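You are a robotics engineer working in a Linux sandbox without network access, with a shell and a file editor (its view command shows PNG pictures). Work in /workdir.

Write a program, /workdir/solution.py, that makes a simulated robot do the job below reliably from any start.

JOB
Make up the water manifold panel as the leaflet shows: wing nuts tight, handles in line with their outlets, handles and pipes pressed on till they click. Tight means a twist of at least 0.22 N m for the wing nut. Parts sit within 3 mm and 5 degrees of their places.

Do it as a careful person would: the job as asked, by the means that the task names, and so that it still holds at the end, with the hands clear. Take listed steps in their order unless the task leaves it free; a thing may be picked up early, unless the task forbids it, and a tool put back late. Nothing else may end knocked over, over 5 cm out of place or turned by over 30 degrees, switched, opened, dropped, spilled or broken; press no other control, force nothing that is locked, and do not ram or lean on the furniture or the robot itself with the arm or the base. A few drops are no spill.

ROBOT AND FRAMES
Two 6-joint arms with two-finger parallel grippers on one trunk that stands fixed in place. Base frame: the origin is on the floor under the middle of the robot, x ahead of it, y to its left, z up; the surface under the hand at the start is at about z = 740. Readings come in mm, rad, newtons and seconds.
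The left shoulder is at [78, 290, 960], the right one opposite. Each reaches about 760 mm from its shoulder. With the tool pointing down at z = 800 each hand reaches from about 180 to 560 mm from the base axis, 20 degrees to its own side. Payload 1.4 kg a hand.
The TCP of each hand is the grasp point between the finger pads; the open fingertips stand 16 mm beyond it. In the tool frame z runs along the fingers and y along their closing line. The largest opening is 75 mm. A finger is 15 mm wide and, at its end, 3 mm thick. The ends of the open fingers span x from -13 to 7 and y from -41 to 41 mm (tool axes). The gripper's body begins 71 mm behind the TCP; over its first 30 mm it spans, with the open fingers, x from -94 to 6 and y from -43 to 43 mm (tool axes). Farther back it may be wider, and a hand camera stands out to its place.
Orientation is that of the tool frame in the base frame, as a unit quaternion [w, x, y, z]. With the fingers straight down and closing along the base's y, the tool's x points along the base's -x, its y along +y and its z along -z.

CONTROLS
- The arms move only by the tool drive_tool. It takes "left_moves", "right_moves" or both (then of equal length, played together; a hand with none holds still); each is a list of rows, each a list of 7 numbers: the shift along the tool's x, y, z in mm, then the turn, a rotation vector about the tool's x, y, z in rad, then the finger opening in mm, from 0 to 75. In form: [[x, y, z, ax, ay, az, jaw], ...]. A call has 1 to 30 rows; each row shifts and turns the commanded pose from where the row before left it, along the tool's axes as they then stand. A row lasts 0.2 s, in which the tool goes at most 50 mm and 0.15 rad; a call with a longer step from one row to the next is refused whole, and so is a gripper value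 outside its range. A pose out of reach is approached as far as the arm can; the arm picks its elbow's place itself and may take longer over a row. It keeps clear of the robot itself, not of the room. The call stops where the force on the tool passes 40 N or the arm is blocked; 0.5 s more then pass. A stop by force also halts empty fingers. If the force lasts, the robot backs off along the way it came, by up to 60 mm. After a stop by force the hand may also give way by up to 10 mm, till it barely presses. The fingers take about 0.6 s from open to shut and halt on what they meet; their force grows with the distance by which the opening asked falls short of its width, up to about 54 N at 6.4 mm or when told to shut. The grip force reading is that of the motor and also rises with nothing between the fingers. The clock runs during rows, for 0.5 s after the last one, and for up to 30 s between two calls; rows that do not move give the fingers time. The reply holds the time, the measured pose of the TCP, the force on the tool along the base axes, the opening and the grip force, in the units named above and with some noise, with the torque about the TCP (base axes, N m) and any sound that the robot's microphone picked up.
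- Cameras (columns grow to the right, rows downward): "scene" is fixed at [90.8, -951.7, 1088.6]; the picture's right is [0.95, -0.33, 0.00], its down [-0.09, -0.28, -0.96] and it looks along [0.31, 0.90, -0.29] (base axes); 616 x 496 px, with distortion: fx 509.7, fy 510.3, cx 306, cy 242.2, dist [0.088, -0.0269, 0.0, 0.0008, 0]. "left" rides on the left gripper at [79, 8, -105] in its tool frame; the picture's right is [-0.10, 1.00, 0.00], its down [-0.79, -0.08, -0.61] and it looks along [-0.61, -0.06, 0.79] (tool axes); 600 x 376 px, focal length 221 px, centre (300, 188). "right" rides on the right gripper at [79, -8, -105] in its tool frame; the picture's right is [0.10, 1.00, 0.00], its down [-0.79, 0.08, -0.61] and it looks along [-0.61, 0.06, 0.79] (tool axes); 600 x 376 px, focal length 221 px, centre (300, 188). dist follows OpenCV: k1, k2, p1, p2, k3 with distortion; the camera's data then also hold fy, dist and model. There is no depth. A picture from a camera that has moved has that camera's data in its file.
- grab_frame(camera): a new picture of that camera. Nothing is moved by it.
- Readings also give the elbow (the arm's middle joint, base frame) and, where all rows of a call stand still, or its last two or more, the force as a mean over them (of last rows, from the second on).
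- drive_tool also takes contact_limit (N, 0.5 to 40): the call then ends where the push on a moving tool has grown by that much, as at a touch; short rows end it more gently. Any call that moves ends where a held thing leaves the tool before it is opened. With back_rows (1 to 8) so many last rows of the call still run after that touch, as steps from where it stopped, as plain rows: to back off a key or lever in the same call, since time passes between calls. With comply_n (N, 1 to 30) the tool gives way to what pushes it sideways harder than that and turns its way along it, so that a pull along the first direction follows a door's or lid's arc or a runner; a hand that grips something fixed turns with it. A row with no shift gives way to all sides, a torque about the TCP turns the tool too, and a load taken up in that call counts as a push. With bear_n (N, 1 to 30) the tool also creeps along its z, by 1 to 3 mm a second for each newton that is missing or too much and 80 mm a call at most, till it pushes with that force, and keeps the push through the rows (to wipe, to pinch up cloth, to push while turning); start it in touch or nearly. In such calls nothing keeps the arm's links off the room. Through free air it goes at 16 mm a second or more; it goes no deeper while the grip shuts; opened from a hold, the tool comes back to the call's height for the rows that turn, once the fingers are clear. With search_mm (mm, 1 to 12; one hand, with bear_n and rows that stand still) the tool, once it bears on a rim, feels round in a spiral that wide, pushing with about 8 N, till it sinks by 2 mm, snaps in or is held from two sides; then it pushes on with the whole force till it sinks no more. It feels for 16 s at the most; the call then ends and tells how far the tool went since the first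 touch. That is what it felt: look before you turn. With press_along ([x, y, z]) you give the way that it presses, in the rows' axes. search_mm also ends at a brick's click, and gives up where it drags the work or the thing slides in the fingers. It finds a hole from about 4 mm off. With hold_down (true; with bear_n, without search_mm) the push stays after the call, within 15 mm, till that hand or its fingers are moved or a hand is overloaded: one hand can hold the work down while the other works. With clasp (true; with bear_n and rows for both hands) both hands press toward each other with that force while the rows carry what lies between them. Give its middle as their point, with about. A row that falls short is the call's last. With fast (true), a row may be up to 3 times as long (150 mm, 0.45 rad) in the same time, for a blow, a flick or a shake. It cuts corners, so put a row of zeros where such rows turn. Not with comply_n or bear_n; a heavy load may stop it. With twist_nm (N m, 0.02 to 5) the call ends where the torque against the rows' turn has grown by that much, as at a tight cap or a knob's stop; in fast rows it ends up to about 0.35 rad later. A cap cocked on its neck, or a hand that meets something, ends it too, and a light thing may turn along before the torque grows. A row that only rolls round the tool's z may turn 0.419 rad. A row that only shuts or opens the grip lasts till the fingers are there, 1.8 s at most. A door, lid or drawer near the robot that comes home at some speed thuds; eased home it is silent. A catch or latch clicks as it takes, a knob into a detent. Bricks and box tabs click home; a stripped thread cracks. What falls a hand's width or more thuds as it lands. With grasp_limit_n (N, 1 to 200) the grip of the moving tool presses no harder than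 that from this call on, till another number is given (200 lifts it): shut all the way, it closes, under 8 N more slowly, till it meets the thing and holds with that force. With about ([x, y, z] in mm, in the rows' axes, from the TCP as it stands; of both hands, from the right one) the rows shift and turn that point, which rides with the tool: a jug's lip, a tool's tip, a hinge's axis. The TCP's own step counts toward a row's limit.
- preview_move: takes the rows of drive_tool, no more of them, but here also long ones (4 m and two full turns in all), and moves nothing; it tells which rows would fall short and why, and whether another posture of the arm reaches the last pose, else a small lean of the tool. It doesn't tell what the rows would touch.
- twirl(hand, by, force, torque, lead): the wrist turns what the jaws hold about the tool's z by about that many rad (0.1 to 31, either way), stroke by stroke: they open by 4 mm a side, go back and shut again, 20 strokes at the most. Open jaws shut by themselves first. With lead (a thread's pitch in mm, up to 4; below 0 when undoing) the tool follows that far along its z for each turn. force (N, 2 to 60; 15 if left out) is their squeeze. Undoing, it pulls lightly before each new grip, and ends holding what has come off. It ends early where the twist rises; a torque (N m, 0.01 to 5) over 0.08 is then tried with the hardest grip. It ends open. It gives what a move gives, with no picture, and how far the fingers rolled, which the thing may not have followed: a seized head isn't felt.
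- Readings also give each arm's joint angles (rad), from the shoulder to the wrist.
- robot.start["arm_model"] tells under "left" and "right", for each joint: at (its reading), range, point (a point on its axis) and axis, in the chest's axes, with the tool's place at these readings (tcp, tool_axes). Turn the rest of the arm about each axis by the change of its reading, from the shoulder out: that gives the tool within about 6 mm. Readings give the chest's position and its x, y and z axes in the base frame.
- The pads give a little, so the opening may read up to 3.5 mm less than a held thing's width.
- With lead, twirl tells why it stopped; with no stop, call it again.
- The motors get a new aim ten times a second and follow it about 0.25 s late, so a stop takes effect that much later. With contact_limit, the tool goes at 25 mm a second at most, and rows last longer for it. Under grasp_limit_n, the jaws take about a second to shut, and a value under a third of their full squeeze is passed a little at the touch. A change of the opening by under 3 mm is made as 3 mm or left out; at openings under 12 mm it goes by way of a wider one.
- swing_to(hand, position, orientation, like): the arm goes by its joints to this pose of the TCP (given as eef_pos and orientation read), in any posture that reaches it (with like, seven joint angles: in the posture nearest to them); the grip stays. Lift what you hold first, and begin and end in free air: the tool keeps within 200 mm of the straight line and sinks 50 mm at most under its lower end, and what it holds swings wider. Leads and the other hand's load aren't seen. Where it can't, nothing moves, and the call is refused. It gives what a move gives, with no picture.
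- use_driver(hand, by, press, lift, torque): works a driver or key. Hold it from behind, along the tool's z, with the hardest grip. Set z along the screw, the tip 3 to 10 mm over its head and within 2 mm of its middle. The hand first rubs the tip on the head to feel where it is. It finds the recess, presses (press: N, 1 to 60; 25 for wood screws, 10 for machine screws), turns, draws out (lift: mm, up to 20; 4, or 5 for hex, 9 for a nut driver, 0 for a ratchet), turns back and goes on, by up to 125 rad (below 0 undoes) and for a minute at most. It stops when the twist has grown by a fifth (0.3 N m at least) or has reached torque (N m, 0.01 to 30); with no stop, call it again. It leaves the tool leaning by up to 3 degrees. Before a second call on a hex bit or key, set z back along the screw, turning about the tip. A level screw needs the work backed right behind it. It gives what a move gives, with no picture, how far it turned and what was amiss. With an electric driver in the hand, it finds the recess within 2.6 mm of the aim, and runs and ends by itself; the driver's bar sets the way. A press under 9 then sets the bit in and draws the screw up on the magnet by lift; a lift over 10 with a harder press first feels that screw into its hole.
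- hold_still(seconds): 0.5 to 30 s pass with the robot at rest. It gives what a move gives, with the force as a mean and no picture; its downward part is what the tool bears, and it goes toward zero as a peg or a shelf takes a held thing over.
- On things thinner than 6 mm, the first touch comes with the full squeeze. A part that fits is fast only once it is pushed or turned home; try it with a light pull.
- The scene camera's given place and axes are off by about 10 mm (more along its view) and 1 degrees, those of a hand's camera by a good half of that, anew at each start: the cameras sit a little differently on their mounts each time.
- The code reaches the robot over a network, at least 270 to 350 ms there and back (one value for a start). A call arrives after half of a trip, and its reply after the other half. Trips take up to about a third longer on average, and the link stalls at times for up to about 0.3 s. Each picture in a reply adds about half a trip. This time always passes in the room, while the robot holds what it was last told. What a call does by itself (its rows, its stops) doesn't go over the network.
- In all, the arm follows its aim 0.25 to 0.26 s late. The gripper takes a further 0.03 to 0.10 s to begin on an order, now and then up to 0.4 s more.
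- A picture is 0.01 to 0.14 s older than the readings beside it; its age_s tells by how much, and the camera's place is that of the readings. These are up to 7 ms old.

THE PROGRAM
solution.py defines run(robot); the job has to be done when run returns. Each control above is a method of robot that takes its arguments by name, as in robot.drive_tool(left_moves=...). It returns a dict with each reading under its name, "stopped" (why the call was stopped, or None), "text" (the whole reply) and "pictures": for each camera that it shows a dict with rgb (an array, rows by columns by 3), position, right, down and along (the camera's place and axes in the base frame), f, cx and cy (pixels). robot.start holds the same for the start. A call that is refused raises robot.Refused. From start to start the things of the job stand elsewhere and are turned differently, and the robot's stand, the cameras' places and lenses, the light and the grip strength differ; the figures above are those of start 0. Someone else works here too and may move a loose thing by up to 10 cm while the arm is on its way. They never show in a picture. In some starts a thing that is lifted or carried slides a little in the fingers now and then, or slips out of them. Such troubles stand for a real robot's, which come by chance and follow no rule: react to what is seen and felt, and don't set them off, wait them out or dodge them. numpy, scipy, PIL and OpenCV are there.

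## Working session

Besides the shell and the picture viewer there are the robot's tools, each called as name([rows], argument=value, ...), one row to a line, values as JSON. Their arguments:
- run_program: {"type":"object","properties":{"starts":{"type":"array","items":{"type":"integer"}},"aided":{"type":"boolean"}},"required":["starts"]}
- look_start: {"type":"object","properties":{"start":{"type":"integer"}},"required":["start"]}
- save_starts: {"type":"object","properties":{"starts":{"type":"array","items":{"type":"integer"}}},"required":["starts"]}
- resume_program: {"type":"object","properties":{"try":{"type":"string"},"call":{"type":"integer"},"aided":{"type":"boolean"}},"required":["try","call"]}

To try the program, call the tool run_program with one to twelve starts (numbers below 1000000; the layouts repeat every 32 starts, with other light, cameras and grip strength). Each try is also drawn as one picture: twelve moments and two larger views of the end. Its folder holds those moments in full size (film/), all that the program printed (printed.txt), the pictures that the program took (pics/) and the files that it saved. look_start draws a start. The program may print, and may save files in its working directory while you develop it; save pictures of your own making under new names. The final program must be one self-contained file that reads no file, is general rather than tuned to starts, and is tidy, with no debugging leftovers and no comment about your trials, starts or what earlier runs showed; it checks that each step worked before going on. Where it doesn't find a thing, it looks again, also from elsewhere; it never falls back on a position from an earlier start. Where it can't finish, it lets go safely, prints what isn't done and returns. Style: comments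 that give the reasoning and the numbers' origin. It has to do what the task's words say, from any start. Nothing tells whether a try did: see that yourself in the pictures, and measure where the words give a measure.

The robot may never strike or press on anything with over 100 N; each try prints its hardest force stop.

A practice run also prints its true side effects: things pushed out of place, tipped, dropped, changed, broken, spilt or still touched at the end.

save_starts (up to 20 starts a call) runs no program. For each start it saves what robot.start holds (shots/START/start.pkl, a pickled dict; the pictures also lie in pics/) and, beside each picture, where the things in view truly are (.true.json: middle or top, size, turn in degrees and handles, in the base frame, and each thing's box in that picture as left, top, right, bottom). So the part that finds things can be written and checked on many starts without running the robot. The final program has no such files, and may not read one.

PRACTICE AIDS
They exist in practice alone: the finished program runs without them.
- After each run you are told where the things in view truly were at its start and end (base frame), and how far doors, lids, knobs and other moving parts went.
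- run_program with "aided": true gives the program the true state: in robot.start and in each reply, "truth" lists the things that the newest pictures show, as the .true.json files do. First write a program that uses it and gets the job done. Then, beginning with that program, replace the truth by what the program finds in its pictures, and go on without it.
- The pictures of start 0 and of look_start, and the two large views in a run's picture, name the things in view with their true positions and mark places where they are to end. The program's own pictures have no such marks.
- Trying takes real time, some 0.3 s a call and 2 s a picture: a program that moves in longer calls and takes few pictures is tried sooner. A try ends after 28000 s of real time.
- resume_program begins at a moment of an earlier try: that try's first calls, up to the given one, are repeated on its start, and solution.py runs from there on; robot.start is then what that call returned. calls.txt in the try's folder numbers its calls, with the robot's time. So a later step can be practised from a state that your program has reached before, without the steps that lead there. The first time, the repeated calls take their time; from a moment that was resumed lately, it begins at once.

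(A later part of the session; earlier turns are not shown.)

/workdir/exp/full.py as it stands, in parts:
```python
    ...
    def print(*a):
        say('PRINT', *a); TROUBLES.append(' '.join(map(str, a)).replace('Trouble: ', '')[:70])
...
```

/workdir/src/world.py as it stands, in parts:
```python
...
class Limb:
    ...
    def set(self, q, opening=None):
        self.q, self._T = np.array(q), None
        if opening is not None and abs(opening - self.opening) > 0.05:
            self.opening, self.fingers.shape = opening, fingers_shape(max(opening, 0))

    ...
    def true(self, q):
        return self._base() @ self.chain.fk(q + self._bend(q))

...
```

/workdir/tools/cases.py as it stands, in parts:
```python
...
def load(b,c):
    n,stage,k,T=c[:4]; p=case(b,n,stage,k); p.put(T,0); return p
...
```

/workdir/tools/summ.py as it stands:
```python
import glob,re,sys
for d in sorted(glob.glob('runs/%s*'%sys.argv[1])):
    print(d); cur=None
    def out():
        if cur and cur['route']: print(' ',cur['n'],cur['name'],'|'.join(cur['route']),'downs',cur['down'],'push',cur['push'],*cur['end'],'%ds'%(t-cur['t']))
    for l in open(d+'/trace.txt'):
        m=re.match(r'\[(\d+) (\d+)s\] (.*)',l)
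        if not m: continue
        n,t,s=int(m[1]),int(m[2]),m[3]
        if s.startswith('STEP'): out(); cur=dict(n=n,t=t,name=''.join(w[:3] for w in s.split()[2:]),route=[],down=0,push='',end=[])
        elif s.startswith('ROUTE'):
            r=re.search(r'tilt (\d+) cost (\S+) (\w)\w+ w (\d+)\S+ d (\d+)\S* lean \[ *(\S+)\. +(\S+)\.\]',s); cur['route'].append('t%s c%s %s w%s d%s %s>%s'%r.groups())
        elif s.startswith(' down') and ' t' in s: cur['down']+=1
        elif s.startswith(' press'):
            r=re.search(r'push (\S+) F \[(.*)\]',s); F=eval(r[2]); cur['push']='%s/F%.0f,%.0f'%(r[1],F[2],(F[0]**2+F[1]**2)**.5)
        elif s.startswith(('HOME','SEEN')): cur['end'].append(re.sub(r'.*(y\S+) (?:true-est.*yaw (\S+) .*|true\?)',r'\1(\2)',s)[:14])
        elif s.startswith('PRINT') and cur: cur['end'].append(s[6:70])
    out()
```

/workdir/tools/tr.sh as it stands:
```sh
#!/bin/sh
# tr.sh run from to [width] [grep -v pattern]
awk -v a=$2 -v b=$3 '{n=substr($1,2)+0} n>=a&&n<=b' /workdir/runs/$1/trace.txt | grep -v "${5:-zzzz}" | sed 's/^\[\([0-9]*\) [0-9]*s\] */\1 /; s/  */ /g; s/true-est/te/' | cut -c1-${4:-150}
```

```bash
cd /workdir; cat src/plan.py
```

```text
# ---------------------------------------------------------------- grips and routes

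X, Y, Z = np.eye(3)
NEVER = 1e3   # the cost of what cannot be done


def round_about(axis, first, angles):
    return [spin(axis, a) @ first for a in np.radians(angles)]


class Kind:
    """A sort of part: its shape, how it can lie, what turns leave it the same, and how it can be held.

    A pinch is a point of the part, the closing lines through it, its width there, how far
    beyond the TCP that point may lie, and a cost that grows as the hold gets less sure.
    grips[i, k] is the tool's pose in the part's axes: the i-th way to hold it, in its k-th like copy.
    least is the share of its edges that a search must match; grey parts match other things more easily."""
    CLEAR = 5   # mm between each open finger and the part

    def __init__(self, name, shape, rests, same, pinches, least=0.35, mass=0.0, topples=False):
        self.name, self.shape, self.least, self.mass, self.topples = name, shape, least, mass, topples
        self.small = shape.radius < 30
        self.rests = [self.resting(spin(X, np.radians(a))) for a in rests]
        self.same = np.array([pose(R, shape.middle * Z - R @ (shape.middle * Z)) for R in same])
        self.flip = pose(spin(X, np.pi), shape.middle - spin(X, np.pi) @ shape.middle)
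        self.pattern = Pattern(shape)
        grips = []
        for point, lines, width, depths, cost in pinches:
            for y in lines:
                for z in round_about(y, unit(np.cross(y, np.cross(y, Z)) if abs(y[2]) < 0.9 else X), range(0, 360, 10)):
                    R = np.array([np.cross(y, z), y, z]).T
                    # The pad's middle lies 2 mm to the fingers' wide side; near their tips it holds less well.
                    grips += [(pose(R, point - R @ [-2 + max(d - 10, 0) / 2, 0, d]), width, d, cost + max(d - 6, 0) ** 2 / 40) for d in depths]
        T, width, depth, cost = map(np.array, zip(*grips))
        fits = shape.depth(carry(T, skin(width)), 1).max(1) < 0.8
        for way in (0, 8, 16, 28):
            fits[fits] = shape.depth(carry(backed(T[fits], way), skin(width[fits] + 2 * self.CLEAR)), 3).max(1) < -2
        self.grips, self.width, self.depth, self.cost = self.same @ T[fits, None], width[fits], depth[fits], cost[fits]
        self.opening, self.by_tips = self.width + 2 * self.CLEAR, self.small & (self.width > 30)

    def risk(self, way, lying, T, exposed=False):
        """What it costs more to pinch a part by its tips: near the bench's edge, or where it lies on its side.

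        There it may roll on its hub, though seldom under a hand that leans less than 30 degrees."""
        rolls = 25 * (lean_of(T) - 0.52).clip(0) * (abs(lying[..., 2, 2]) < 0.7)
        return self.by_tips[way] * (rolls + exposed * (3 + 10 * lean_of(T) + 3 * self.cost[way]))

    def distrust(self, way):
        """A grip has failed: from now on it and those like it cost more."""
        alike = (self.grips[:, :, :3, 2] @ self.grips[way, 0, :3, 2] > 0.9).any(1)
        self.cost += 2 * (alike & (self.width == self.width[way]) & (self.depth >= self.depth[way]))

    def resting(self, R):
        """The pose in which the part, turned so, touches a plane with its middle over the origin."""
        return pose(R, np.r_[-(R @ self.shape.middle)[:2], -(self.shape.corners @ R[2]).min()])


def manifold_kind(colour):
    side = 1 if colour == RED else -1
    # The middle branch lies under the centre of mass; the body offers room between the branches.
    pinches = [(np.array([side * x, 0, 0]), round_about(X, k * Y, range(-30, 31, 10)), 20.3, (8,), 0) for x in (33, 41) for k in (1, -1)]
    pinches += [(np.array([0, y, 0]), round_about(Y, k * X, range(-30, 31, 10)), 30.4, (8,), 0.6) for y in (25, -25) for k in (1, -1)]
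    return Kind('hot manifold' if colour == RED else 'cold manifold', manifold_shape(colour), (0,), [np.eye(3)], pinches, 0.4, 0.3)


def bar_kind():
    pinches = [(np.array([x, 0, z]), [Y], 16, depths, abs(x) / 60 + cost) for x in (-45, -36, -26, 0, 26, 36, 45) for z in (3.5, 8.5)
               for depths, cost in (((8, 11), 0), ((12.5,), 3))]
    pinches += [(np.array([x, 0, 6]), [Z], 12, (8, 11, 12.5), abs(x) / 60) for x in (-42, -24, 0, 24, 42)]
    same = [spin(Z, a) @ spin(X, b) for a in (0, np.pi) for b in (0, np.pi)]
    return Kind('clamp bar', bar_shape(), (0, 90), same, pinches, 0.48, topples=True)


def nut_kind():
    # The wings' tips slope, so the very ends of the fingers are good for turning it but hardly for lifting it.
    pinches = [(np.array([0, 0, 6.5]), [Y], 14.8, (8, 11), 0), (np.array([0, 0, 13.5]), [X], 37.6, (8, 10.5), 0.3),
               (np.array([0, 0, 14.5]), [X], 37.6, (12.5,), 7), (np.array([0, 0, 5.5]), [Z, -Z], 11, (13.5,), 0)]
    return Kind('wing nut', nut_shape(), (0, 90, 180), [np.eye(3), spin(Z, np.pi)], pinches, 0.5)


def handle_kind(colour):
    pinches = [(np.array([0, 0, 10]), [Y], 16, (7, 10, 12), 0), (np.array([0, 0, 10]), [X], 40, (7, 10, 12), 0.1),
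               (np.array([0, 0, 8.5]), [Z, -Z], 17, (10,), 0.1)]
    return Kind('red handle' if colour == RED else 'blue handle', handle_shape(colour), (0, 87, 180),
                [np.eye(3), spin(Z, np.pi)], pinches)


def pipe_kind(colour):
    pinches = [(np.array([0, 0, 72]), [X], 16, (0, 9), 0)]
    same = [spin(Z, a) @ spin(X, b) for a in np.radians(range(0, 360, 15)) for b in (0, np.pi)]
    return Kind('red pipe' if colour == RED else 'blue pipe', pipe_shape(colour), (0, 90), same, pinches, 0.42)


def lean_of(T):
    return np.arccos(np.clip(-T[..., 2, 2], -1, 1))


def pose_costs(arm, relief, T, opening, rise):
    """What it costs to have the open hand at each of these poses, and to get to and from them."""
    shape, opening, T = T.shape[:-2], np.broadcast_to(opening, T.shape[:-2]).ravel(), T.reshape(-1, 4, 4)
    lean, cost = lean_of(T), np.full(len(T), 2 * NEVER)
    # The gripper's body meets the bench at a lean of about 55 degrees; only higher up can it lean more.
    ok = np.nonzero(lean < np.minimum(0.95 + (T[:, 2, 3] - BOARD_Z).clip(0) / 150, 1.5))[0]
    room, slack = np.full((2, len(T)), 9.)
    for way in (lambda T: T, lambda T: backed(T, 35), lambda T: moved(T, rise * UP)):
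        room[ok] = np.minimum(room[ok], arm.reaches(way(T[ok]), relief))
        ok = ok[room[ok] > 0.04]
    for way in (0, 14, 35):
        slack[ok] = np.minimum(slack[ok], relief.slack(backed(T[ok], way), opening[ok]))
        cost[ok] = NEVER + 0.55 - slack[ok]   # tells a search how near it has come
        ok = ok[slack[ok] > 0.55]
    blind = relief.hides((backed(T[ok], 15) @ arm.lens)[:, :3, 3], T[ok, :3, 3], 45, 2)
    # A closing line that slopes shoves the part with its lower finger.
    cost[ok] = (lean[ok] / 0.6) ** 2 + 1.2 / slack[ok] ** 2 + 0.08 / room[ok] + 3 * T[ok, 2, 1] ** 2 + 2 * blind
    return cost.reshape(shape)


def picks(arm, relief, bare, part):
    """For each way to hold the part: the cost and the pose of the best pick where it lies.

    bare is the relief without the part: on it, the jaws must be free to shut. In a tight place
    the hand may stand somewhat askew or aside, as the shutting jaws square the part."""
    kind = part.kind
    way, copy = np.nonzero(arm.room(part.T @ kind.grips) > -0.3)
    way, copy = (index[lean_of(part.T @ kind.grips[way, copy]) < 1.6] for index in (way, copy))
    small = min(25 / kind.shape.radius, 1)
    # The usual turns, shifts and gap beside each finger. Met askew at its tips, a part would spin out.
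    usuals = np.where(kind.by_tips[:, None], [0.06, 0.07, 0.06, 1.5, 3, 1, 4], [0.22, 0.07, 0.3 * small, 4, 3, 3, 4])
    off, tried = np.zeros((len(way), 7)), []
    for turn in range(4):
        pinch = pose(None, [-2, 0, 10])
        T = part.T @ kind.grips[way, copy] @ pinch @ poses(rot(off[:, :3]), off[:, 3:6]) @ inv(pinch)
        opening = np.minimum(kind.width[way] + 2 * (kind.CLEAR + off[:, 6]), 75)
        cost = pose_costs(arm, relief, T, opening, 30) + ((off / usuals[way]) ** 2).sum(1)
        for share in (0, 0.5):
            ok = np.nonzero(cost < NEVER)[0]
            cost[ok] += NEVER * (bare.slack(T[ok], kind.width[way[ok]] * (1 - share) + opening[ok] * share) < 0.2)
        tried.append((way, cost, T))
        if not len(way) or cost.min() < 2 and not turn:
            break
        parents = np.repeat(np.argsort(cost)[:250], 14)
        way, copy, usual = way[parents], copy[parents], usuals[way[parents]]
        off = (off[parents] + DICE.normal(size=(len(way), 7)) * usual * 0.7 ** (turn + 1)).clip(-1.8 * usual, 1.8 * usual)
        off[:, 5] = np.maximum(off[:, 5], np.minimum(kind.depth[way] - 13, 0))   # the pads must still cover it
    way, cost, T = map(np.concatenate, zip(*tried))
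    cost += kind.risk(way, part.T, T, part.exposed)
    best = [(2 * NEVER, None)] * len(kind.grips)
    for i in np.argsort(-cost):
        best[way[i]] = cost[i], T[i]
    return best


def eased(places, grips, kind):
    """The poses in which to let a part go so that it settles at these places.

    A small part rights itself from about 40 degrees, so up to 18 of a strong lean are saved.
    A bar that was taken up on its edge is let go 43 degrees from flat; it falls flat from 53."""
    T = places @ grips
    axis, tilt = unit(np.cross(UP, T[..., :3, 2]) + 1e-9), (lean_of(T) - 0.45).clip(0, 0.31) * kind.small
    if kind.topples:
        axis = places[..., :3, 0] * np.sign((places[..., :3, 0] * axis).sum(-1, keepdims=True))
        tilt = 0.75 * (abs(T[..., 2, 1] * places[..., 2, 2]) > 0.9)
    R = rot((axis * tilt[..., None]).reshape(-1, 3)).reshape(T.shape[:-2] + (3, 3))
    middle = carry(places, kind.shape.middle[None])[..., 0, :]
    return poses(R, middle - np.einsum('...ij,...j->...i', R, middle) + (0.5 + 10 * tilt[..., None]) * UP) @ places


def shoves(arm, relief, bare):
    """The cost, first pose and shift of the best push of the shut fingers that takes a cornered part into the open.

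    The part is what the relief has more than the bare one. I reckon that it goes straight, or 2 mm aside along a wall."""
    own = (relief.height > bare.height).astype('u1')
    floor = np.median(bare.height[own > 0])
    free = cv2.distanceTransform((abs(bare.height - floor) < 3).astype('u1'), cv2.DIST_L2, 3).ravel().clip(0, 25)
    walls = cv2.erode(bare.height, np.ones((5, 5))).ravel() > floor + 3
    rim = max(cv2.findContours(own, cv2.RETR_EXTERNAL, cv2.CHAIN_APPROX_NONE)[0], key=len)[:, 0, ::-1]
    dx, dy = (slope[tuple(rim.T)] for slope in np.gradient(cv2.GaussianBlur(own.astype('f4'), (0, 0), 2)))
    rim = rim + relief.CORNER

    def rate(place, slant, back, length, *attitude):
        k = (place * (len(rim) - 1)).astype(int)
        way = spin(UP, np.arctan2(dy, dx)[k] + slant)[..., 0]
        gone = rim[::len(rim) // 40 + 1] + np.linspace(0, 1, 7)[:, None, None, None] * (way[:, :2] * length[:, None])[:, None]
        blocked, room = walls[bare.cells(gone)].sum(2), free[bare.cells(gone[::6])]
        far = np.linalg.norm(gone[::6].mean(2) - arm.chain.point[0, :2], axis=2)
        before, after = room.min(2) + room.mean(2) - ((far - 360) / 35) ** 2   # about 360 mm out the hand can lean every way
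        tip, shift, R = np.c_[rim[k], 0 * k] - way * back[:, None], way * (back + length)[:, None], tool(*attitude)
        shares = np.linspace(0, 1, 7)
        tip[:, 2] = bare.top(tip + shares[:, None, None] * shift, 2).max(0) + 3.5
        T = poses(R, tip - R @ [1, 0, FINGER[0, 0]])
        cost = 3 * NEVER * ((blocked > blocked[0]).any(0) | (after < before + 3) | (tip[:, 2] > relief.top(rim[k], 3) - 4))
        for share in shares:
            ok = np.nonzero(cost < 2 * NEVER)[0]
            cost[ok] = np.maximum(cost[ok], pose_costs(arm, bare if share else relief, moved(T[ok], share * shift[ok]), 0, 30))
        return cost + (3 * slant ** 2 + back / 8 + length / 30 - (after - before) / 3) * (cost < NEVER), T, shift

    # The rubber tips hold on a face while they push within about 35 degrees of square to it.
    low, high = np.array([(0, 1), (-0.6, 0.6), (5, 28), (12, 70), (-4, 4), (0, 0.95), (-4, 4)]).T
    trials = DICE.uniform(low, high, (20000, 7))
    for size in 0.4, 0.25, 0.15, 0.1, 0.06, 0.04, 0.02, 0.01:   # each young trial differs from its parent in some respects
        best = trials[np.argsort(rate(*trials.T)[0])[:120]]
        steps = DICE.normal(size=(2400, 7)) * (DICE.random((2400, 7)) < 0.4) * size * (high - low)
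        trials = np.vstack([best, (np.repeat(best, 20, 0) + steps).clip(low, high)])
    return min(zip(*rate(*trials.T)), key=lambda shove: shove[0])


class Route:
    """The cheapest way of a part to one of its goals, set down and gripped anew as often as needed."""

    def __init__(self, part, picks, reliefs, goals, goal_costs, stops):
        kind, self.part, self.picks, self.reliefs = part.kind, part, picks, reliefs
        self.toll = 4 + 2 * max(part.stops - 2, 0)   # what a stop costs; it grows, so that no part goes round in circles
        self.places = {arm: np.broadcast_to(goals[:, None, None], (len(goals),) + kind.grips.shape) for arm in reliefs}
        self.then = {arm: goal_costs(arm, reliefs[arm], goals[:, None, None] @ kind.grips, kind.opening[:, None]) for arm in reliefs}
        self.goals = len(goals)
        self._choose()
        if self.cost > 2 * self.toll and len(stops):
            self._add_stops(stops[:, None, None])
            self._choose()

    def _costs(self, arm, T):
        return pose_costs(arm, self.reliefs[arm], T, self.part.kind.opening[:, None], 30)

    def _add_stops(self, stops):
        kind, arms = self.part.kind, list(self.reliefs)
        drops = eased(stops, kind.grips, kind)
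        risk = kind.risk(np.arange(len(kind.grips))[:, None], stops, stops @ kind.grips)
        up = np.array([(self._costs(arm, stops @ kind.grips) + risk).min(2) + kind.cost for arm in arms])
        down = np.array([self._costs(arm, drops @ kind.grips) + self.toll for arm in arms])
        onward = np.array([self.then[arm].min((0, 2)) for arm in arms])
        for _ in range(4):
            value = (up + onward[:, None]).min((0, 2))
            onward = np.minimum(onward, (down.min(3) + value[:, None]).min(1))
        self.stops = stops[:, 0, 0]
        for arm, costs in zip(arms, down):
            self.places[arm] = np.concatenate([self.places[arm], drops])
            self.then[arm] = np.concatenate([self.then[arm], costs + value[:, None, None]])

    def _choose(self):
        kind = self.part.kind
        totals = {arm: [pick[0] for pick in self.picks[arm]] + kind.cost + self.then[arm].min((0, 2)) for arm in self.reliefs}
        self.arm = arm = min(totals, key=lambda arm: totals[arm].min())
        self.way, self.cost = totals[arm].argmin(), totals[arm].min()
        then = self.then[arm][:, self.way]
        place, copy = np.unravel_index(then.argmin(), then.shape)
        if self.cost >= NEVER:
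            return
        self.pick = inv(self.part.T) @ self.picks[arm][self.way][1]
        # Of the like copies of the grip, one is the pick's as the part lies, and one suits the next place.
        self.grip = min(kind.grips[self.way], key=lambda G: np.dot(apart(G, self.pick), (1, 100)))
        self.hold = kind.grips[self.way, copy]
        self.goal = place if place < self.goals else None
        self.target = self.places[arm][place, self.way, copy]
        self.settled = self.target if place < self.goals else self.stops[place - self.goals]
```

```bash
cd /workdir; sh tools/tr.sh 029_start19 536 600 170 "settle" | head -60; cat exp/debug.py | head -120
```

```text
536 look 125 r pan 0.65 winnut 0.45 [-0.8 0.1 4. ] t0.5 y0.0 te [-2.2 -4.3 1.2] yaw 58 tilt 56
539 look 126 r pan 0.69 winnut 0.40 true?
539 CHECK wing nut [ 0.1 -0.3 -0.9] t1.2 y-0.7 true?
542 look 127 r pan 0.76 redhan 0.42 winnut 0.27 true?
542 PRINT Trouble: the wing nut is not where I thought
542 STEP fit_nut wing nut
546 look 128 r pan 0.79 winnut 0.20 
549 look 129 r pan 0.80 winnut 0.16 
549 search wing nut [ 440. -112. 839.] -> [ 451. -113. 826.] tilt 82 0.36
549 search wing nut [ 419. -144. 779.] -> [ 419. -147. 781.] tilt 90 0.56
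549 search wing nut [ 296. -179. 747.] -> [ 299. -151. 746.] tilt 90 0.10
549 search wing nut [ 286. -115. 747.] -> [ 285. -127. 762.] tilt 71 0.42
549 search wing nut [ 262. -116. 747.] -> [ 256. -102. 747.] tilt 90 0.31
549 search wing nut [529. -89. 779.] -> [518. -81. 820.] tilt 0 0.11
552 look 130 r pan 0.77 
555 look 131 r pan 0.78 
555 search wing nut [ 419. -147. 781.] -> [ 419. -146. 780.] tilt 90 0.50
559 look 132 r pan 0.81 redhan 0.23 
559 search wing nut [ 419. -144. 779.] -> [ 419. -146. 780.] tilt 90 0.55
559 search wing nut [686. 52. 747.] -> [686. 70. 746.] tilt 90 0.29
559 search wing nut [ 296. -187. 747.] -> [ 319. -156. 774.] tilt 90 0.09
559 search wing nut [ 286. -115. 747.] -> [ 280. -137. 751.] tilt 0 0.31
559 search wing nut [ 262. -116. 747.] -> [ 273. -131. 748.] tilt 90 0.34
562 look 133 r pan 0.81 redhan 0.34 
565 look 134 r pan 0.77 
565 search wing nut [ 419. -146. 780.] -> [ 419. -146. 780.] tilt 90 0.67
565 CHECK wing nut [-20. -25.2 -49.4] t90.0 y-151.1 te [-0.2 -0.3 -1.6] yaw -90 tilt 90
568 look 135 r pan 0.69 redhan 0.43 winnut 0.87 te [-0.1 -0.6 -1.1] yaw -90 tilt 90
571 look 136 r pan 0.77 winnut 0.88 te [-0.1 -0.4 -1.5] yaw -90 tilt 90
571 PRINT Trouble: the wing nut is not right on its seat
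571 STEP fit_nut wing nut
574 look 137 r pan 0.78 
577 look 138 r pan 0.70 
577 search red handle [ 321. -258. 749.] -> [ 321. -257. 748.] tilt 87 0.35
577 ROUTE wing nut [ 419. -146. 780.] tilt 88 cost 8.1 right w 37.6 d 10.5 lean [28. 60.] goal 10 [ 440. -112. 830.] 3s
580 look 139 r pan 0.75 winnut 0.96 te [ 0.1 -0.2 -1.2] yaw -90 tilt 90
582 look 140 r pan 0.70 winnut 0.94 te [ 0.2 -0.1 -1.3] yaw -90 tilt 90
584 grip [-0.5 -0.1 -0.3 0. -0. 0.2] 36.5
586 look 141 r pan 0.72 winnut 0.92 te [-0.2 -0.4 -0.8] yaw -90 tilt 90
590 look 142 r pan 0.64 winnut 0.79 [ 0.4 -3.4 30.5] t1.2 y-1.1 te [ 0.5 0.1 -0.3] yaw 60 tilt 2
592 look 143 r pan 0.72 winnut 0.82 [-3. 0.3 17.3] t0.9 y0.1 te [ 0.7 0.3 -0.1] yaw 61 tilt 2
597 look 144 r pan 0.70 winnut 0.77 [-1.9 -0.6 11.3] t0.7 y-0.2 te [ 0.6 0.3 -0.1] yaw 60 tilt 1

# ---- development only
import pickle, time, os, sys, traceback, copy
np.set_printoptions(suppress=True, linewidth=200, precision=2)
LOG = dict(views=[], calls=[]); T0 = time.time(); NCALL = [0]; VERBOSE = [0]; START = [None]; BENCH = [None]
def say(*a):
    s = '[%d %.0fs] ' % (NCALL[0], time.time() - T0) + ' '.join(str(x) for x in a)
    open('trace.txt', 'a').write(s + '\n')
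def err(A, B):
    return np.r_[A[:3, 3] - B[:3, 3], np.degrees(rotvec(A[:3, :3] @ B[:3, :3].T))].round(1)
class Spy:
    def __init__(s, r): s.r = r; s.start = r.start; s.Refused = r.Refused; s.truth = r.start.get('truth')
    def __getattr__(s, n):
        f = getattr(s.r, n)
        def g(**k):
            NCALL[0] += 1; out = f(**k)
            if out.get('truth'): s.truth = out['truth']
            LOG['calls'].append((NCALL[0], n, k, {a: b for a, b in out.items() if a not in ('pictures', 'text')}))
            if n != 'grab_frame':
                h = k.get('hand') or ('left' if 'left_moves' in k else 'right')
                extra = [l for l in out['text'].split('\n') if not l.startswith(('time', 'left', 'right', 'chest', 'stopped')) and 'so far' not in l]
                if VERBOSE[0] or out['stopped'] or extra:
                    say('   ', len(k.get(h + '_moves', [])), {a: b for a, b in k.items() if 'moves' not in a}, out.get(h + '_eef_pos'), 'F', out.get(h + '_mean force', out.get(h + '_force')), 'M', out.get(h + '_ft_torque'), 'o', out.get(h + '_opening'), (out['stopped'] or '')[:80], extra or '')
            return out
        return g
def state(b):
    m = b.world.members
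    return dict(P=b.world.P.copy(), m=[{k: (('ref', m.index(v)) if any(v is x for x in m) else v) for k, v in t.__dict__.items()
        if k in ('local', 'carrier', 'error', 'q', 'q_seen', 'load', 'balance', 'aim', 'jaw', 'held', 'mount', 'seat', 'opening', 'way', 'width', 'baulks', 'stops', 'presses', 'home', 'trim', 'misses', 'tight', 'stalls')} for t in m], leaflet=b.leaflet.local.copy())
def restore(b, s):
    if 'leaflet' in s: b.leaflet.local = s['leaflet']
    m = b.world.members; b.world.P = s['P'].copy() if 'P' in s else b.world.P
    for t, d in zip(m, s['m']):
        for k, v in d.items():
            if k not in ('opening',): setattr(t, k, m[v[1]] if isinstance(v, tuple) and len(v) and isinstance(v[0], str) and v[0] == 'ref' else v)
        if 'opening' in d: t.set(t.q, d['opening'])
def mark(b, name):
    say('MARK', name); pickle.dump(dict(state(b), call=NCALL[0], start=START[0]), open('mark_%s.pkl' % name, 'wb'))
def short(t): return ''.join(w[:3] for w in t.name.split()[:2])
def hook(cls, name):
    def deco(g):
        f = getattr(cls, name); setattr(cls, name, lambda s, *a, **k: g(f, s, *a, **k))
    return deco
def log_view(b, v):
    st = state(b); del st['P']; LOG['views'].append(dict(copy.deepcopy(st), call=NCALL[0], hand=v.limb.hand, report={b.world.members.index(t): r for t, r in v.report.items()})); v.index = len(LOG['views']) - 1
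def hooks():
    @hook(Lookout, '__init__')
    def _(f, b, robot): f(b, robot); BENCH[0] = b
    @hook(View, 'anchor')
    def _(f, v, thing):
        f(v, thing); b = BENCH[0]; log_view(b, v); arm = v.limb
        say(' look', v.index, arm.hand[0], ' '.join('%s %.2f' % (short(t), q) for t, (q, n) in v.report.items() if n > 25 and (q < .45 and t.name != 'fingers' or t is arm.held or t is b.panel or t is WATCH[0])), *[f(b, arm) for f in NOTE])
    @hook(Lookout, 'look')
    def _(f, b, arm, watch=None, *a, **k): WATCH[0] = watch; return f(b, arm, watch, *a, **k)
    @hook(Search, 'share')
    def _(f, s, T):
        q = f(s, T); say(' search', s.kind.name, s.point.round(), '->', carry(T, s.kind.shape.middle[None])[0].round(), 'tilt %.0f' % np.degrees(np.arccos(T[2, 2].clip(-1, 1))), '%.2f' % q); return q
    for name in MORE: name()
WATCH = [None]; MORE = []; NOTE = []
def dump(): LOG['start'] = START[0]; pickle.dump(LOG, open('log.pkl', 'wb'))
RUN = run
def run(robot):
    r = Spy(robot); START[0] = robot.start; hooks()
    try: experiment(r)
    except Exception: print(traceback.format_exc()[-300:]); say(traceback.format_exc())
    dump(); print('calls', NCALL[0], 'secs', round(time.time() - T0), 'cpu', round(time.process_time()))
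def resumed(robot, path, cls):
    s = pickle.load(open(path, 'rb')); now = robot.start; robot.start = START[0] = s['start']; b = cls(robot); restore(b, s); NCALL[0] = s['call']; b.surveyed = True
    return b
def truth(b, word, near):
    c = [t for t in b.robot.truth or [] if word in t['name']]
    if not c: return None
    t = min(c, key=lambda t: np.linalg.norm(np.array(t['centre']) - near)); return t['centre'], t['yaw'], t['tilt']
```

```bash
cd /workdir; python3 - <<'E'
import json,glob,collections
c=collections.defaultdict(list)
for d in sorted(glob.glob('shots/*')):
    seen=set()
    for f in glob.glob(d+'/pics/*.true.json')+glob.glob(d+'/*.true.json'):
        j=json.load(open(f))
        things=j if isinstance(j,list) else j.get('things',j)
        for t in things:
            if t['name'] in seen: continue
            seen.add(t['name'])
            n=t['name']
            for w in ('nut','handle','bar'):
                if w in n: c[w].append((round(t.get('tilt',0)),d[6:]))
for w,v in c.items():
    print(w, sorted(collections.Counter(x for x,_ in v).items()))
E
grep -h "winnut" runs/02[3-9]*/trace.txt | grep -o "tilt [0-9]*$" | sort | uniq -c | sort -k3 -n | awk '{printf "%s:%s ",$3,$1}'; cat tools/surv1.py; cat tools/surv.py
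```

```text
bar [(0, 31)]
nut [(0, 6), (52, 1), (78, 2), (90, 21), (92, 1)]
handle [(0, 43), (27, 2), (28, 2), (42, 1), (43, 2), (87, 5), (88, 2), (89, 4), (180, 1)]
0:599 1:151 2:70 3:17 4:9 5:7 6:4 7:6 8:1 10:1 11:1 13:1 14:2 16:1 17:1 19:1 20:1 30:4 32:1 56:1 75:2 84:2 85:1 88:3 89:12 90:137 91:3 92:2 105:1 121:9 180:3 exec(open("/workdir/tools/surv.py").read().split("if __na"+"me")[0])
ims=[]
for name,word in eval(sys.argv[1]):
    r,V=survey_of(name); b=r.b; T=truths(r,r.idx[-1]); b.pick_out(b.parts,V)
    for n,c,tilt in T:
        if word in n:
            part=min([p for p in b.parts if p.name==n],key=lambda p:50 if p.local is None else np.linalg.norm(p.middle-c))
            s=Search(V,part.kind,c,8+part.shape.radius/3,b.standing([part])); P,f=s.lying()
            print(name,n,c.round(),tilt,'->',carry(P,part.shape.middle[None])[0].round(),'%.2f'%s.share(P),'rests %.2f'%s.rests(P[None])[0],[('%.2f/%.0f'%(a[0],l[0]),round(p.distance)) for p in s.patches for a,l in [p.match(P[None],2)]])
            for p in s.patches:
                v=[v for v in V if np.allclose(inv(v.camera),p.from_base)][0]; g=np.mgrid[:len(p.open),:len(p.open)][::-1].transpose(1,2,0)
                im=cv2.remap(v.rgb[...,::-1].copy(),((g-p.centre)*v.f/p.f+v.centre).astype('f4'),None,cv2.INTER_CUBIC); im=np.where(p.open[...,None],im,im*.6+[0,60,0]).astype('u1'); z=200/len(im); im=cv2.resize(im,(200,200),interpolation=cv2.INTER_CUBIC)
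                A=p.from_base@P; rows,_=p.pattern.seen_from(inv(A)[None,:3,3]); q=carry(A,rows[0,:,:3]); 
                for u in q[:,:2]/q[:,2:]*p.f+p.centre: cv2.circle(im,tuple(((u+.5)*z).astype(int)),0,(0,255,255),-1)
                ims.append(im[::-1,::-1].copy())
cv2.imwrite('view/a.png',grid(ims,6))
exec(open("/workdir/tools/lg.py").read().split("if __na"+"me")[0])
import copy
def truth_of(n):
    out={}
    for f in sorted(glob.glob(f'shots/{n%32}/pics/*.true.json')):
        for t in json.load(open(f))['things']: out[(t['name'],tuple(t['centre']))]=t
    return list(out.values())
def survey_of(name):
    """run, views; the world is left as at the end of the survey"""
    r=Run(name); b=r.b; Vs=r.L['views']; ti=b.world.members.index(b.tray); pk=[b.world.members.index(p) for p in b.parts]
    last=max(i for i,e in enumerate(Vs) if all(all(v['m'][k].get('local') is None for k in pk) for v in Vs[:i+1]))
    first=min(i for i,e in enumerate(Vs) if e['m'][ti].get('local') is not None)
    idx=[i for i in range(first,last+1) if Vs[i]['hand']==Vs[first]['hand']][-6:]+list(range(last-5,last+1))
    V=[(lambda v:(b.world.even_out(v),v)[1])(r.view(i)) for i in idx]; b.world.P[:]=0; b.find_leaflet(V); r.idx=idx
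    return r,V
def truths(r,i):
    """true things at view i in my frame"""
    b=r.b; call=r.L['views'][i]['call']; seen={}
    for c in r.L['calls']:
        if c[0]<=call:
            for t in c[3].get('truth') or []: seen[(t['name'],tuple(np.round(np.array(t['centre'])/12)))]=t
    T=list(seen.values()); P=[t for t in T if 'panel' in t['name']][-1]
    n=int(r.dir.split('start')[1]); T+=[t for t in truth_of(n) if 'blue' in t['name'] and not any(u['name']==t['name'] and np.linalg.norm(np.subtract(u['centre'],t['centre']))<15 for u in T)]
    R=spin(UP,np.radians(P['yaw']+90))
    return [(t['name'].replace('valve ','').replace(' stub',''),carry(b.panel.T,((np.array(t['centre'])-[*P['centre'][:2],772])@R)[None])[0],t['tilt']) for t in T if t is not P and 'panel' not in t['name']]
def judge(r,T):
    out=[]
    for p in r.b.parts:
        if 'pipe' in p.name or 'manifold' in p.name:
            if p.local is None: out.append('MISS '+short(p))
            continue
        if p.local is None: out.append('MISS '+short(p)); continue
        d=min([np.linalg.norm(c-p.middle) for n,c,_ in T if n==p.name],default=99)
        if d>9 and not (p.name=='blue handle' and sum(n==p.name for n,_,_ in T)<3): out.append('%s %s %s'%('FALSE' if d>20 else 'off%.0f'%d,short(p),p.middle.round()))
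    return out
RUNS=[os.path.basename(d) for d in sorted(glob.glob('runs/02[3-9]_*')+glob.glob('runs/03*_*')) if os.path.exists(d+'/log.pkl') and len(glob.glob(d+'/pics/*.png'))>20 and 'STEP <lambda>' in open(d+'/trace.txt').read(200)]
if __name__=='__main__':
    for name in RUNS[int(sys.argv[1])::int(sys.argv[2])]:
        r,V=survey_of(name); T=truths(r,r.idx[-1]); t=time.time(); got=[]; acc=r.b.accept
        r.b.accept=lambda p,s,*a:(got.append((p,s)) if s>p.kind.least else 0,acc(p,s,*a))[1]
        r.b.pick_out(r.b.parts,V)
        print(name,'%.0fs'%(time.time()-t),' '.join('%s%.0f%s'%(p.name.split()[-1][0],s*100,'?'*int(p.misses>1)) for p,s in got),'|',*judge(r,T),flush=True)
```

```bash
cd /workdir; sh tools/tr.sh 029_start19 1087 1090 170 "settle" | head; echo; python3 tools/summ.py 029_start29 | cut -c1-200; python3 tools/summ.py 029_start8 | cut -c1-200
```

```text
1087 look 244 r pan 0.64 redpip 0.87 te [-5.4 -1.7 -0.2] yaw 13 tilt 0
1087 MARK 15
1087 STEP fit_pipe red pipe
1087 ROUTE red pipe [ 623. -371. 799.] tilt 0 cost 5.6 right w 16 d 9 lean [40. 40.] goal 0 [549. 28. 809.] 1s
1090 look 245 r redpip 0.88 te [-5.1 1.3 1.7] yaw 3 tilt 0
1090 PRINT Trouble: the red pipe lies otherwise than I planned for
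1090 STEP fit_pipe blue pipe

runs/029_start29
  75 hotman t0 c2.5 r w30 d8 14>14 downs 0 push  Trouble: the hot manifold slipped out of the fingers 37s
  85 colman t0 c2.3 l w20 d8 10>10 downs 4 push  97s
  123 hotman t0 c4.4 r w30 d8 14>14 downs 3 push  73s
  150 clabar t0 c2.6 l w1 d11 10>10 downs 4 push  84s
  182 clabar t1 c2.5 r w1 d8 1>0 downs 4 push  69s
  210 winnut t0 c1.9 l w14 d11 10>10 downs 2 push  818s
  499 winnut t90 c14.8 r w37 d10 1>0|t90 c9.4 r w37 d10 20>70 downs 2 push  697s
  706 redhan t0 c3.8 r w1 d10 30>30 downs 2 push 28/F25,5 112s
  739 redhan t0 c3.8 r w1 d10 30>30 downs 2 push 28/F26,5 105s
  770 redhan t1 c10.5 r w1 d7 1>0|t1 c5.6 r w1 d10 41>40 downs 3 push 14/F14,9 147s
  818 bluhan t88 c25.5 l w1 d10 47>32|t84 c10.6 l w4 d12 24>42 downs 0 push  Trouble: the blue handle is not where I thought 65s
  846 bluhan t0 c1.4 l w1 d10 10>10 downs 1 push 21/F23,0 120s
  892 bluhan t179 c21.8 r w1 d10 1>0|t179 c16.7 r w4 d10 30>45|t87 c9.1 r w4 d10 17>52|t0 c0.9 r w1 d7 0>0 downs 2 push 21/F22,0 190s
  972 bluhan t88 c9.9 l w4 d10 28>42|t1 c2.0 l w1 d10 20>20 downs 2 push 28/F26,4 170s
  1025 redpip t1 c5.1 r w1 d0 40>40 downs 2 push 14/F14,5 100s
  1060 redpip t2 c5.4 r w1 d9 38>40 downs 2 push 28/F28,1 117s
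  1095 redpip t0 c7.4 r w1 d9 50>50 downs 2 push 21/F20,2 105s
  1125 blupip t0 c1.3 l w1 d0 0>0 downs 35 push 21/F21,4 387s
  1222 blupip t0 c1.9 l w1 d0 10>10 downs 57 push  Trouble: the blue pipe does not go onto its seat 477s
  1350 blupip t0 c2.8 l w1 d0 20>20 downs 3 push 28/F25,4 185s
  1407 blupip t0 c2.0 l w1 d0 20>20 downs 4 push 21/F20,3 127s
runs/029_start8
  78 hotman t0 c5.0 r w30 d8 31>31 downs 3 push  86s
  107 colman t1 c9.6 l w20 d8 39>40 downs 2 push  125s
  141 clabar t180 c4.4 l w1 d11 30>30 downs 3 push  91s
  178 clabar t1 c2.8 r w1 d11 11>10 downs 5 push  Trouble: the clamp bar has turned in the fingers too far to be p 79s
  206 clabar t180 c2.4 r w1 d11 10>10 downs 4 push  91s
  246 winnut t91 c17.4 r w37 d10 13>10|t90 c8.4 r w37 d10 30>60 downs 3 push  948s
  550 winnut t1 c3.6 l w37 d8 30>30 downs 1 push  902s
  831 redhan t1 c5.7 r w1 d10 40>40 downs 2 push 21/F24,4 125s
  868 redhan t179 c26.6 r w1 d10 1>0|t179 c21.7 r w4 d10 30>45|t87 c13.9 r w4 d10 17>52|t1 c6.2 r w1 d12 41>40 downs 3 push 21/F24,5 257s
  955 redhan t87 c23.0 r w1 d10 3>3|t87 c17.4 r w4 d10 27>42|t0 c10.2 r w1 d10 40>40 downs 3 push 21/F22,3 209s
  1029 bluhan t1 c1.5 r w1 d10 11>10 downs 2 push 14/F14,5 106s
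  1056 bluhan t2 c3.6 l w1 d10 30>30 downs 3 push 21/F22,2 133s
  1090 bluhan t1 c5.6 l w1 d10 40>40 downs 3 push 28/F25,5 135s
  1123 redpip t2 c7.6 r w1 d9 48>50 downs 2 push 14/F16,1 134s
  1159 redpip t2 c8.0 r w1 d9 48>50 downs 3 push 14/F14,1 127s
  1194 redpip t2 c10.2 r w1 d0 58>60 downs 4 push 14/F14,1 133s
  1236 blupip t1 c2.1 l w1 d9 19>20 downs 2 push 21/F20,0 135s
  1276 blupip t0 c3.6 l w1 d0 30>30 downs 2 push 21/F22,1 119s
  1312 blupip t1 c5.5 l w1 d9 40>40 downs 5 push 28/F33,1 Trouble: the blue pipe is not where I thought 175s
  1354 blupip t90 c4.5 r w1 d9 40>50 downs 2 push 21/F15,2 171s
```

```bash
cd /workdir; sh tools/tr.sh 029_start29 1125 1222 150 "settle\|down" | head -40; sh tools/tr.sh 029_start29 1150 1170 150 "settle"; echo; sh tools/tr.sh 029_start29 1222 1407 130 "settle\|down" | head -50
```

```text
1125 look 231 r pan 0.86 redpip 0.88 redhan 0.14 te [ 0.4 -1.1 0.6] yaw 41 tilt 0
1125 MARK 16
1125 STEP fit_pipe blue pipe
1125 ROUTE blue pipe [490. 311. 799.] tilt 0 cost 1.3 left w 16 d 0 lean [0. 0.] goal 2 [386. 13. 809.] 1s
1130 look 232 l blupip 0.85 true?
1132 look 233 l blupip 0.88 true?
1135 grip [ 0.5 -0.2 0.3 0.2 -0.4 -0. ] 14.8
1137 look 234 l blupip 0.76 true?
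1141 look 235 l pan 0.81 blupip 0.75 [ 3. 1.4 42.4] t0.2 y0.6 true?
1143 look 236 l pan 0.83 blupip 0.77 [-1.3 2.2 29.9] t0.5 y-0.8 true?
1145 look 237 l pan 0.81 blupip 0.76 [ 1.4 3.1 23.8] t0.3 y-0.2 true?
1147 look 238 l pan 0.82 blupip 0.81 [ 1.1 2.8 24.2] t0.3 y-0.2 true?
1151 look 239 l pan 0.80 blupip 0.78 [ 1.3 2.1 25.1] t0.2 y-0.2 true?
1158 look 240 l pan 0.78 blupip 0.82 [ 0.2 4.3 24.8] t0.6 y-0.3 true?
1166 look 241 l pan 0.80 blupip 0.78 [ 1.4 2.6 24.8] t0.2 y-0.3 true?
1175 look 242 l pan 0.81 blupip 0.76 [ 1.4 3. 25.4] t0.2 y-0.2 true?
1184 look 243 l pan 0.80 blupip 0.76 [ 1.1 3.1 23.5] t0.4 y-0.1 true?
1191 look 244 l pan 0.80 blupip 0.75 [ 2.6 1.1 27.7] t0.4 y-0.1 true?
1198 look 245 l pan 0.80 blupip 0.72 [ 1.5 3.4 25.1] t0.3 y0.0 true?
1206 look 246 l pan 0.79 blupip 0.77 [ 1.9 1.6 26.2] t0.4 y-0.1 true?
1210 look 247 l pan 0.77 blupip 0.80 [ 1.1 0.9 13.9] t0.2 y-0.0 true?
1211 press [ 0.5 -1. 7.4] t0.4 y0.1 push 0 F [1.76, -2.79, 1.37] 
1212 press [ 0.5 -1.2 4.9] t0.5 y0.1 push 0 F [-0.35, -0.77, 2.1] 
1213 press [ 0.1 -1.5 3. ] t0.5 y0.1 push 0 F [-0.77, 0.22, 1.9] 
1214 press [-0.5 -0.7 0.8] t0.1 y0.0 push 7 F [-5.27, 5.23, 2.22] 
1215 press [-0.2 -0.5 0.3] t0.0 y0.0 push 7 F [0.98, -1.22, 7.61] 
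1216 press [-0.7 0.4 -0.7] t0.2 y0.0 push 14 F [-2.93, 2.51, 12.24] 
1217 press [-0.6 0.5 -1. ] t0.2 y0.0 push 14 F [-2.02, 1.5, 14.22] 
1218 9 {} [380.2, 11.7, 877.8] F [-3.79, 1.45, 20.83] M [-0.13, -0.16, -0.05] o 15.1 ['heard: snap']
1218 press [-0.7 2.1 -2.2] t0.6 y0.0 push 21 F [-3.79, 1.45, 20.83] snap
1222 look 248 l pan 0.82 blupip 0.79 true?
1222 MARK 17
1222 STEP fit_pipe blue pipe
1222 ROUTE blue pipe [550. 312. 799.] tilt 0 cost 1.9 left w 16 d 0 lean [10. 10.] goal 1 [388. -37. 809.] 1s
1151 look 239 l pan 0.80 blupip 0.78 [ 1.3 2.1 25.1] t0.2 y-0.2 true?
1152 down [-0.2 0.2 19.1] t0.1 y-0.1 push 0 F [-3.9, 4.0, -0.3] 
1153 down [ 0.4 1. 18.3] t0.4 y0.0 push 0 F [-6.1, 4.5, 2.0] 
1154 down [-0. 1.3 18.2] t0.2 y0.1 push 3 F [-6.5, 4.9, 2.3] 
1155 down [-0. 1.6 18.3] t0.4 y0.1 push 6 F [-4.5, 2.6, 5.8] 
1157 down [-0.7 1.1 25.2] t0.2 y0.0 push 0 F [1.7, -1.4, -0.2] 
1158 look 240 l pan 0.78 blupip 0.82 [ 0.2 4.3 24.8] t0.6 y-0.3 true?
1160 down [-0.8 1.6 18.7] t0.3 y0.0 push 0 F [-5.3, 6.4, 1.8] 
1161 down [-0.4 2.1 18.2] t0.2 y0.2 push 0 F [-3.7, 1.8, 3.0] 
1162 down [-1.1 2.1 18.5] t0.5 y0.0 push 3 F [3.6, -4.2, 7.6] 
1163 down [-0.9 3.2 18.1] t0.6 y0.2 push 6 F [1.7, -3.4, 9.7] 
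1165 down [ 0. -0. 24.9] t0.0 y-0.1 push 0 F [-3.1, 3.0, -2.0] 
1166 look 241 l pan 0.80 blupip 0.78 [ 1.4 2.6 24.8] t0.2 y-0.3 true?
1169 down [-0.7 1.7 18.7] t0.3 y0.3 push 0 F [-4.6, 5.2, 0.5] 
1170 down [-0.3 1.6 18.4] t0.4 y0.2 push 0 F [-4.9, 5.1, 4.1] 

1222 look 248 l pan 0.82 blupip 0.79 true?
1222 MARK 17
1222 STEP fit_pipe blue pipe
1222 ROUTE blue pipe [550. 312. 799.] tilt 0 cost 1.9 left w 16 d 0 lean [10. 10.] goal 1 [388. -37. 809.] 1s
1226 look 249 l blupip 0.92 true?
1228 look 250 l blupip 0.85 true?
1231 grip [ 0.1 -0.5 -0.5 0.1 0.1 -0.2] 14.8
1233 look 251 l blupip 0.74 true?
1237 look 252 l pan 0.89 blupip 0.78 [-0.4 -4.1 45.9] t1.0 y0.3 true?
1239 look 253 l pan 0.86 blupip 0.70 [ 2.3 2.2 31.3] t0.2 y-0.1 true?
1244 look 254 l pan 0.85 blupip 0.72 [ 2. 2.7 25.7] t0.2 y0.1 true?
1246 look 255 l pan 0.85 blupip 0.71 [ 1. 3. 25.] t0.3 y0.2 true?
1249 look 256 l pan 0.86 blupip 0.72 [ 0.6 3.2 24.2] t0.5 y-0.1 true?
1256 look 257 l pan 0.87 blupip 0.73 [ 0.8 5.1 23.8] t0.7 y0.2 true?
1265 look 258 l pan 0.88 blupip 0.72 [ 0.7 4.3 23.9] t0.7 y-0.1 true?
1273 look 259 l pan 0.85 blupip 0.68 [ 0.7 4.4 24.5] t0.7 y-0.3 true?
1282 look 260 l pan 0.88 blupip 0.76 [-0.9 4.4 22.2] t1.1 y-1.0 true?
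1291 look 261 l pan 0.86 blupip 0.75 [ 1.5 3.4 24.9] t0.5 y-0.9 true?
1299 look 262 l pan 0.87 blupip 0.75 [ 1.5 3.1 26.5] t0.3 y-0.7 true?
1306 look 263 l pan 0.87 blupip 0.76 [ 1.6 3.5 25.2] t0.5 y-0.5 true?
1314 look 264 l pan 0.85 blupip 0.66 [ 1. 5.1 24.2] t0.7 y-0.5 true?
1324 look 265 l pan 0.88 blupip 0.70 [ 1.1 3.9 26.1] t0.5 y-0.5 true?
1332 look 266 l pan 0.86 blupip 0.67 [ 1.2 2. 27.4] t0.3 y-0.6 true?
1342 look 267 l pan 0.87 blupip 0.76 [-2.1 4. 22.6] t1.2 y-1.4 true?
1350 look 268 l pan 0.88 blupip 0.67 [ 1.3 4.1 25.2] t0.6 y-0.5 true?
1350 PRINT Trouble: the blue pipe does not go onto its seat
1350 STEP fit_pipe blue pipe
1360 look 269 l pan 0.77 blupip 0.98 clabar 0.25 true?
1363 look 270 l pan 0.90 
1366 look 271 l pan 0.88 redhan 0.44 
1366 search blue pipe [407. 184. 799.] -> [408. 185. 798.] tilt 0 0.62
1366 ROUTE blue pipe [610. 314. 799.] tilt 0 cost 2.8 left w 16 d 0 lean [20. 20.] goal 1 [388. -36. 809.] 1s
1369 look 272 l blupip 0.93 te [ 1.5 -1.7 0.2] yaw 0 tilt 0
1371 look 273 l blupip 0.92 te [ 1.6 -1.6 0.2] yaw 0 tilt 0
1376 grip [ 0.2 -0.6 -0.5 0.1 -0.1 -0.2] 15.1
1378 look 274 l blupip 0.80 te [ 1.6 -2. 1.6] yaw -1 tilt 0
1382 look 275 l pan 0.90 blupip 0.88 [ 0. 1.3 44. ] t0.8 y0.7 te [0.4 0.8 1. ] yaw -90 tilt 1
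1384 look 276 l pan 0.87 blupip 0.87 [ 0.2 3.1 31.2] t0.4 y-0.1 te [0.3 0.8 0.8] yaw 89 tilt 1
1387 look 277 l pan 0.88 blupip 0.87 [ 2.3 2.1 25.9] t0.1 y0.2 te [0.4 1.5 1. ] yaw 89 tilt 0
1389 look 278 l pan 0.89 blupip 0.87 [ 2.3 2.2 25.6] t0.1 y0.2 te [0.4 1.5 0.4] yaw 89 tilt 0
1391 look 279 l pan 0.88 blupip 0.88 [ 1.1 3.6 24.2] t0.3 y0.1 te [0.5 1.2 0.7] yaw 89 tilt 1
1395 look 280 l pan 0.88 blupip 0.83 [-0.1 -0.2 13.9] t0.5 y-0.2 te [0.4 1.6 1. ] yaw 89 tilt 1
1396 press [ 0.1 -1.8 7.4] t0.6 y-0.1 push 0 F [0.77, -1.84, 1.46] 
1397 press [-0.3 -2. 5.2] t0.6 y-0.2 push 0 F [-0.07, -0.6, 2.04] 
1398 press [-0.7 -1.4 1.3] t0.4 y-0.1 push 7 F [-0.2, 1.39, 2.27] 
1399 press [ 0.3 -0.5 -0. ] t0.2 y-0.2 push 7 F [0.52, -2.8, 7.49] 
1400 press [ 0.4 -0.5 -0.3] t0.2 y-0.2 push 7 F [-1.29, 0.33, 8.16] 
1401 press [ 1.4 1.3 -0.9] t0.8 y-0.3 push 14 F [-4.52, 1.49, 14.24] 
1402 press [ 2. 3. -0.8] t1.3 y-0.2 push 21 F [-2.79, -0.49, 20.53] 
1403 9 {} [380.2, -37.0, 873.9] F [-4.1, 1.71, 24.89] M [-0.39, 0.0, -0.08] o 14.8 ['heard: snap']
```

```bash
cd /workdir; sh tools/tr.sh 029_start8 1312 1375 190 "settle\|search" | head -50
```

```text
1312 look 259 l pan 0.82 blupip 0.80 true?
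1312 MARK 18
1312 STEP fit_pipe blue pipe
1312 ROUTE blue pipe [659. 276. 799.] tilt 1 cost 5.5 left w 16 d 9 lean [40. 40.] goal 0 [ 453. -132. 809.] 2s
1315 look 260 l pan 0.95 blupip 0.85 te [-3.3 0. -0.2] yaw 0 tilt 0
1317 look 261 l pan 0.84 blupip 0.87 te [-3.6 0.1 -0.1] yaw 0 tilt 0
1322 grip [ 0.9 -0. 0.1 0.1 -0.1 0.1] 15.1
1324 look 262 l pan 0.83 blupip 0.76 te [-3.3 0.4 2. ] yaw 0 tilt 0
1327 look 263 l pan 0.83 blupip 0.70 [ 3.3 -3.5 48.2] t1.0 y0.9 te [-0.3 0.5 2.8] yaw -45 tilt 2
1329 look 264 l pan 0.88 blupip 0.71 [-1.6 2.5 28.1] t0.8 y-1.4 te [-1. 0.8 2.9] yaw -46 tilt 4
1334 look 265 l pan 0.80 blupip 0.68 [ 0. 0.7 25.3] t0.2 y0.6 te [-0.4 0.1 2.7] yaw -44 tilt 3
1335 down [ 1.4 -0.9 19.8] t0.4 y0.2 push 0 F [-5.7, 6.5, -1.3] 
1336 down [ 2.4 -1.5 19.1] t0.7 y0.1 push 0 F [-5.6, 7.5, -0.5] 
1337 down [-0.3 1.7 17.3] t0.3 y0.0 push 3 F [-3.5, 5.2, 0.6] 
1338 down [ 0. 2.5 16.5] t0.3 y0.3 push 3 F [3.7, -5.6, 7.1] 
1339 down [-0.1 2. 15.9] t0.2 y0.2 push 6 F [1.2, -1.5, 11.0] 
1341 look 266 l pan 0.85 blupip 0.54 [-1.4 2. 17.2] t0.2 y-0.3 te [-1. 0.9 2.8] yaw -45 tilt 3
1342 press [-1.6 1.4 15.7] t0.4 y-0.3 push 0 F [-5.26, 6.76, 5.12] 
1343 press [-0.8 0.9 15.7] t0.2 y-0.3 push 7 F [-5.6, 6.91, 8.76] 
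1344 press [-0.7 0.7 14.8] t0.4 y-0.3 push 14 F [-2.78, 3.17, 17.07] 
1345 press [-3.4 2.2 11.7] t0.7 y-0.4 push 21 F [-0.66, 1.44, 23.52] 
1346 press [-2.5 3. 9.2] t0.7 y-0.2 push 21 F [-1.55, 1.68, 25.32] 
1347 press [-2.2 3.3 6.5] t0.7 y-0.2 push 21 F [-1.6, 1.73, 25.42] 
1348 press [-2.3 3.1 5.6] t0.5 y-0.2 push 21 F [-1.61, 2.03, 26.18] 
1349 press [-2. 2.6 5.2] t0.5 y-0.2 push 21 F [-4.43, 5.28, 25.67] 
1350 press [-1.2 2.2 4.7] t0.4 y-0.1 push 28 F [-0.69, 0.64, 33.16] 
1354 look 267 l pan 0.85 blupip 0.08 true?
1354 PRINT Trouble: the blue pipe is not where I thought
1354 STEP fit_pipe blue pipe
1361 look 268 r pan 0.81 blupip 0.11 
1364 look 269 r pan 0.79 blupip 0.14 
1367 look 270 r pan 0.84 
1370 look 271 r pan 1.00 
1373 look 272 r pan 0.84 colman 0.34 
1373 ROUTE blue pipe [ 405. -270. 763.] tilt 90 cost 4.5 right w 16 d 9 lean [40. 50.] goal 0 [ 454. -134. 809.] 1s
```

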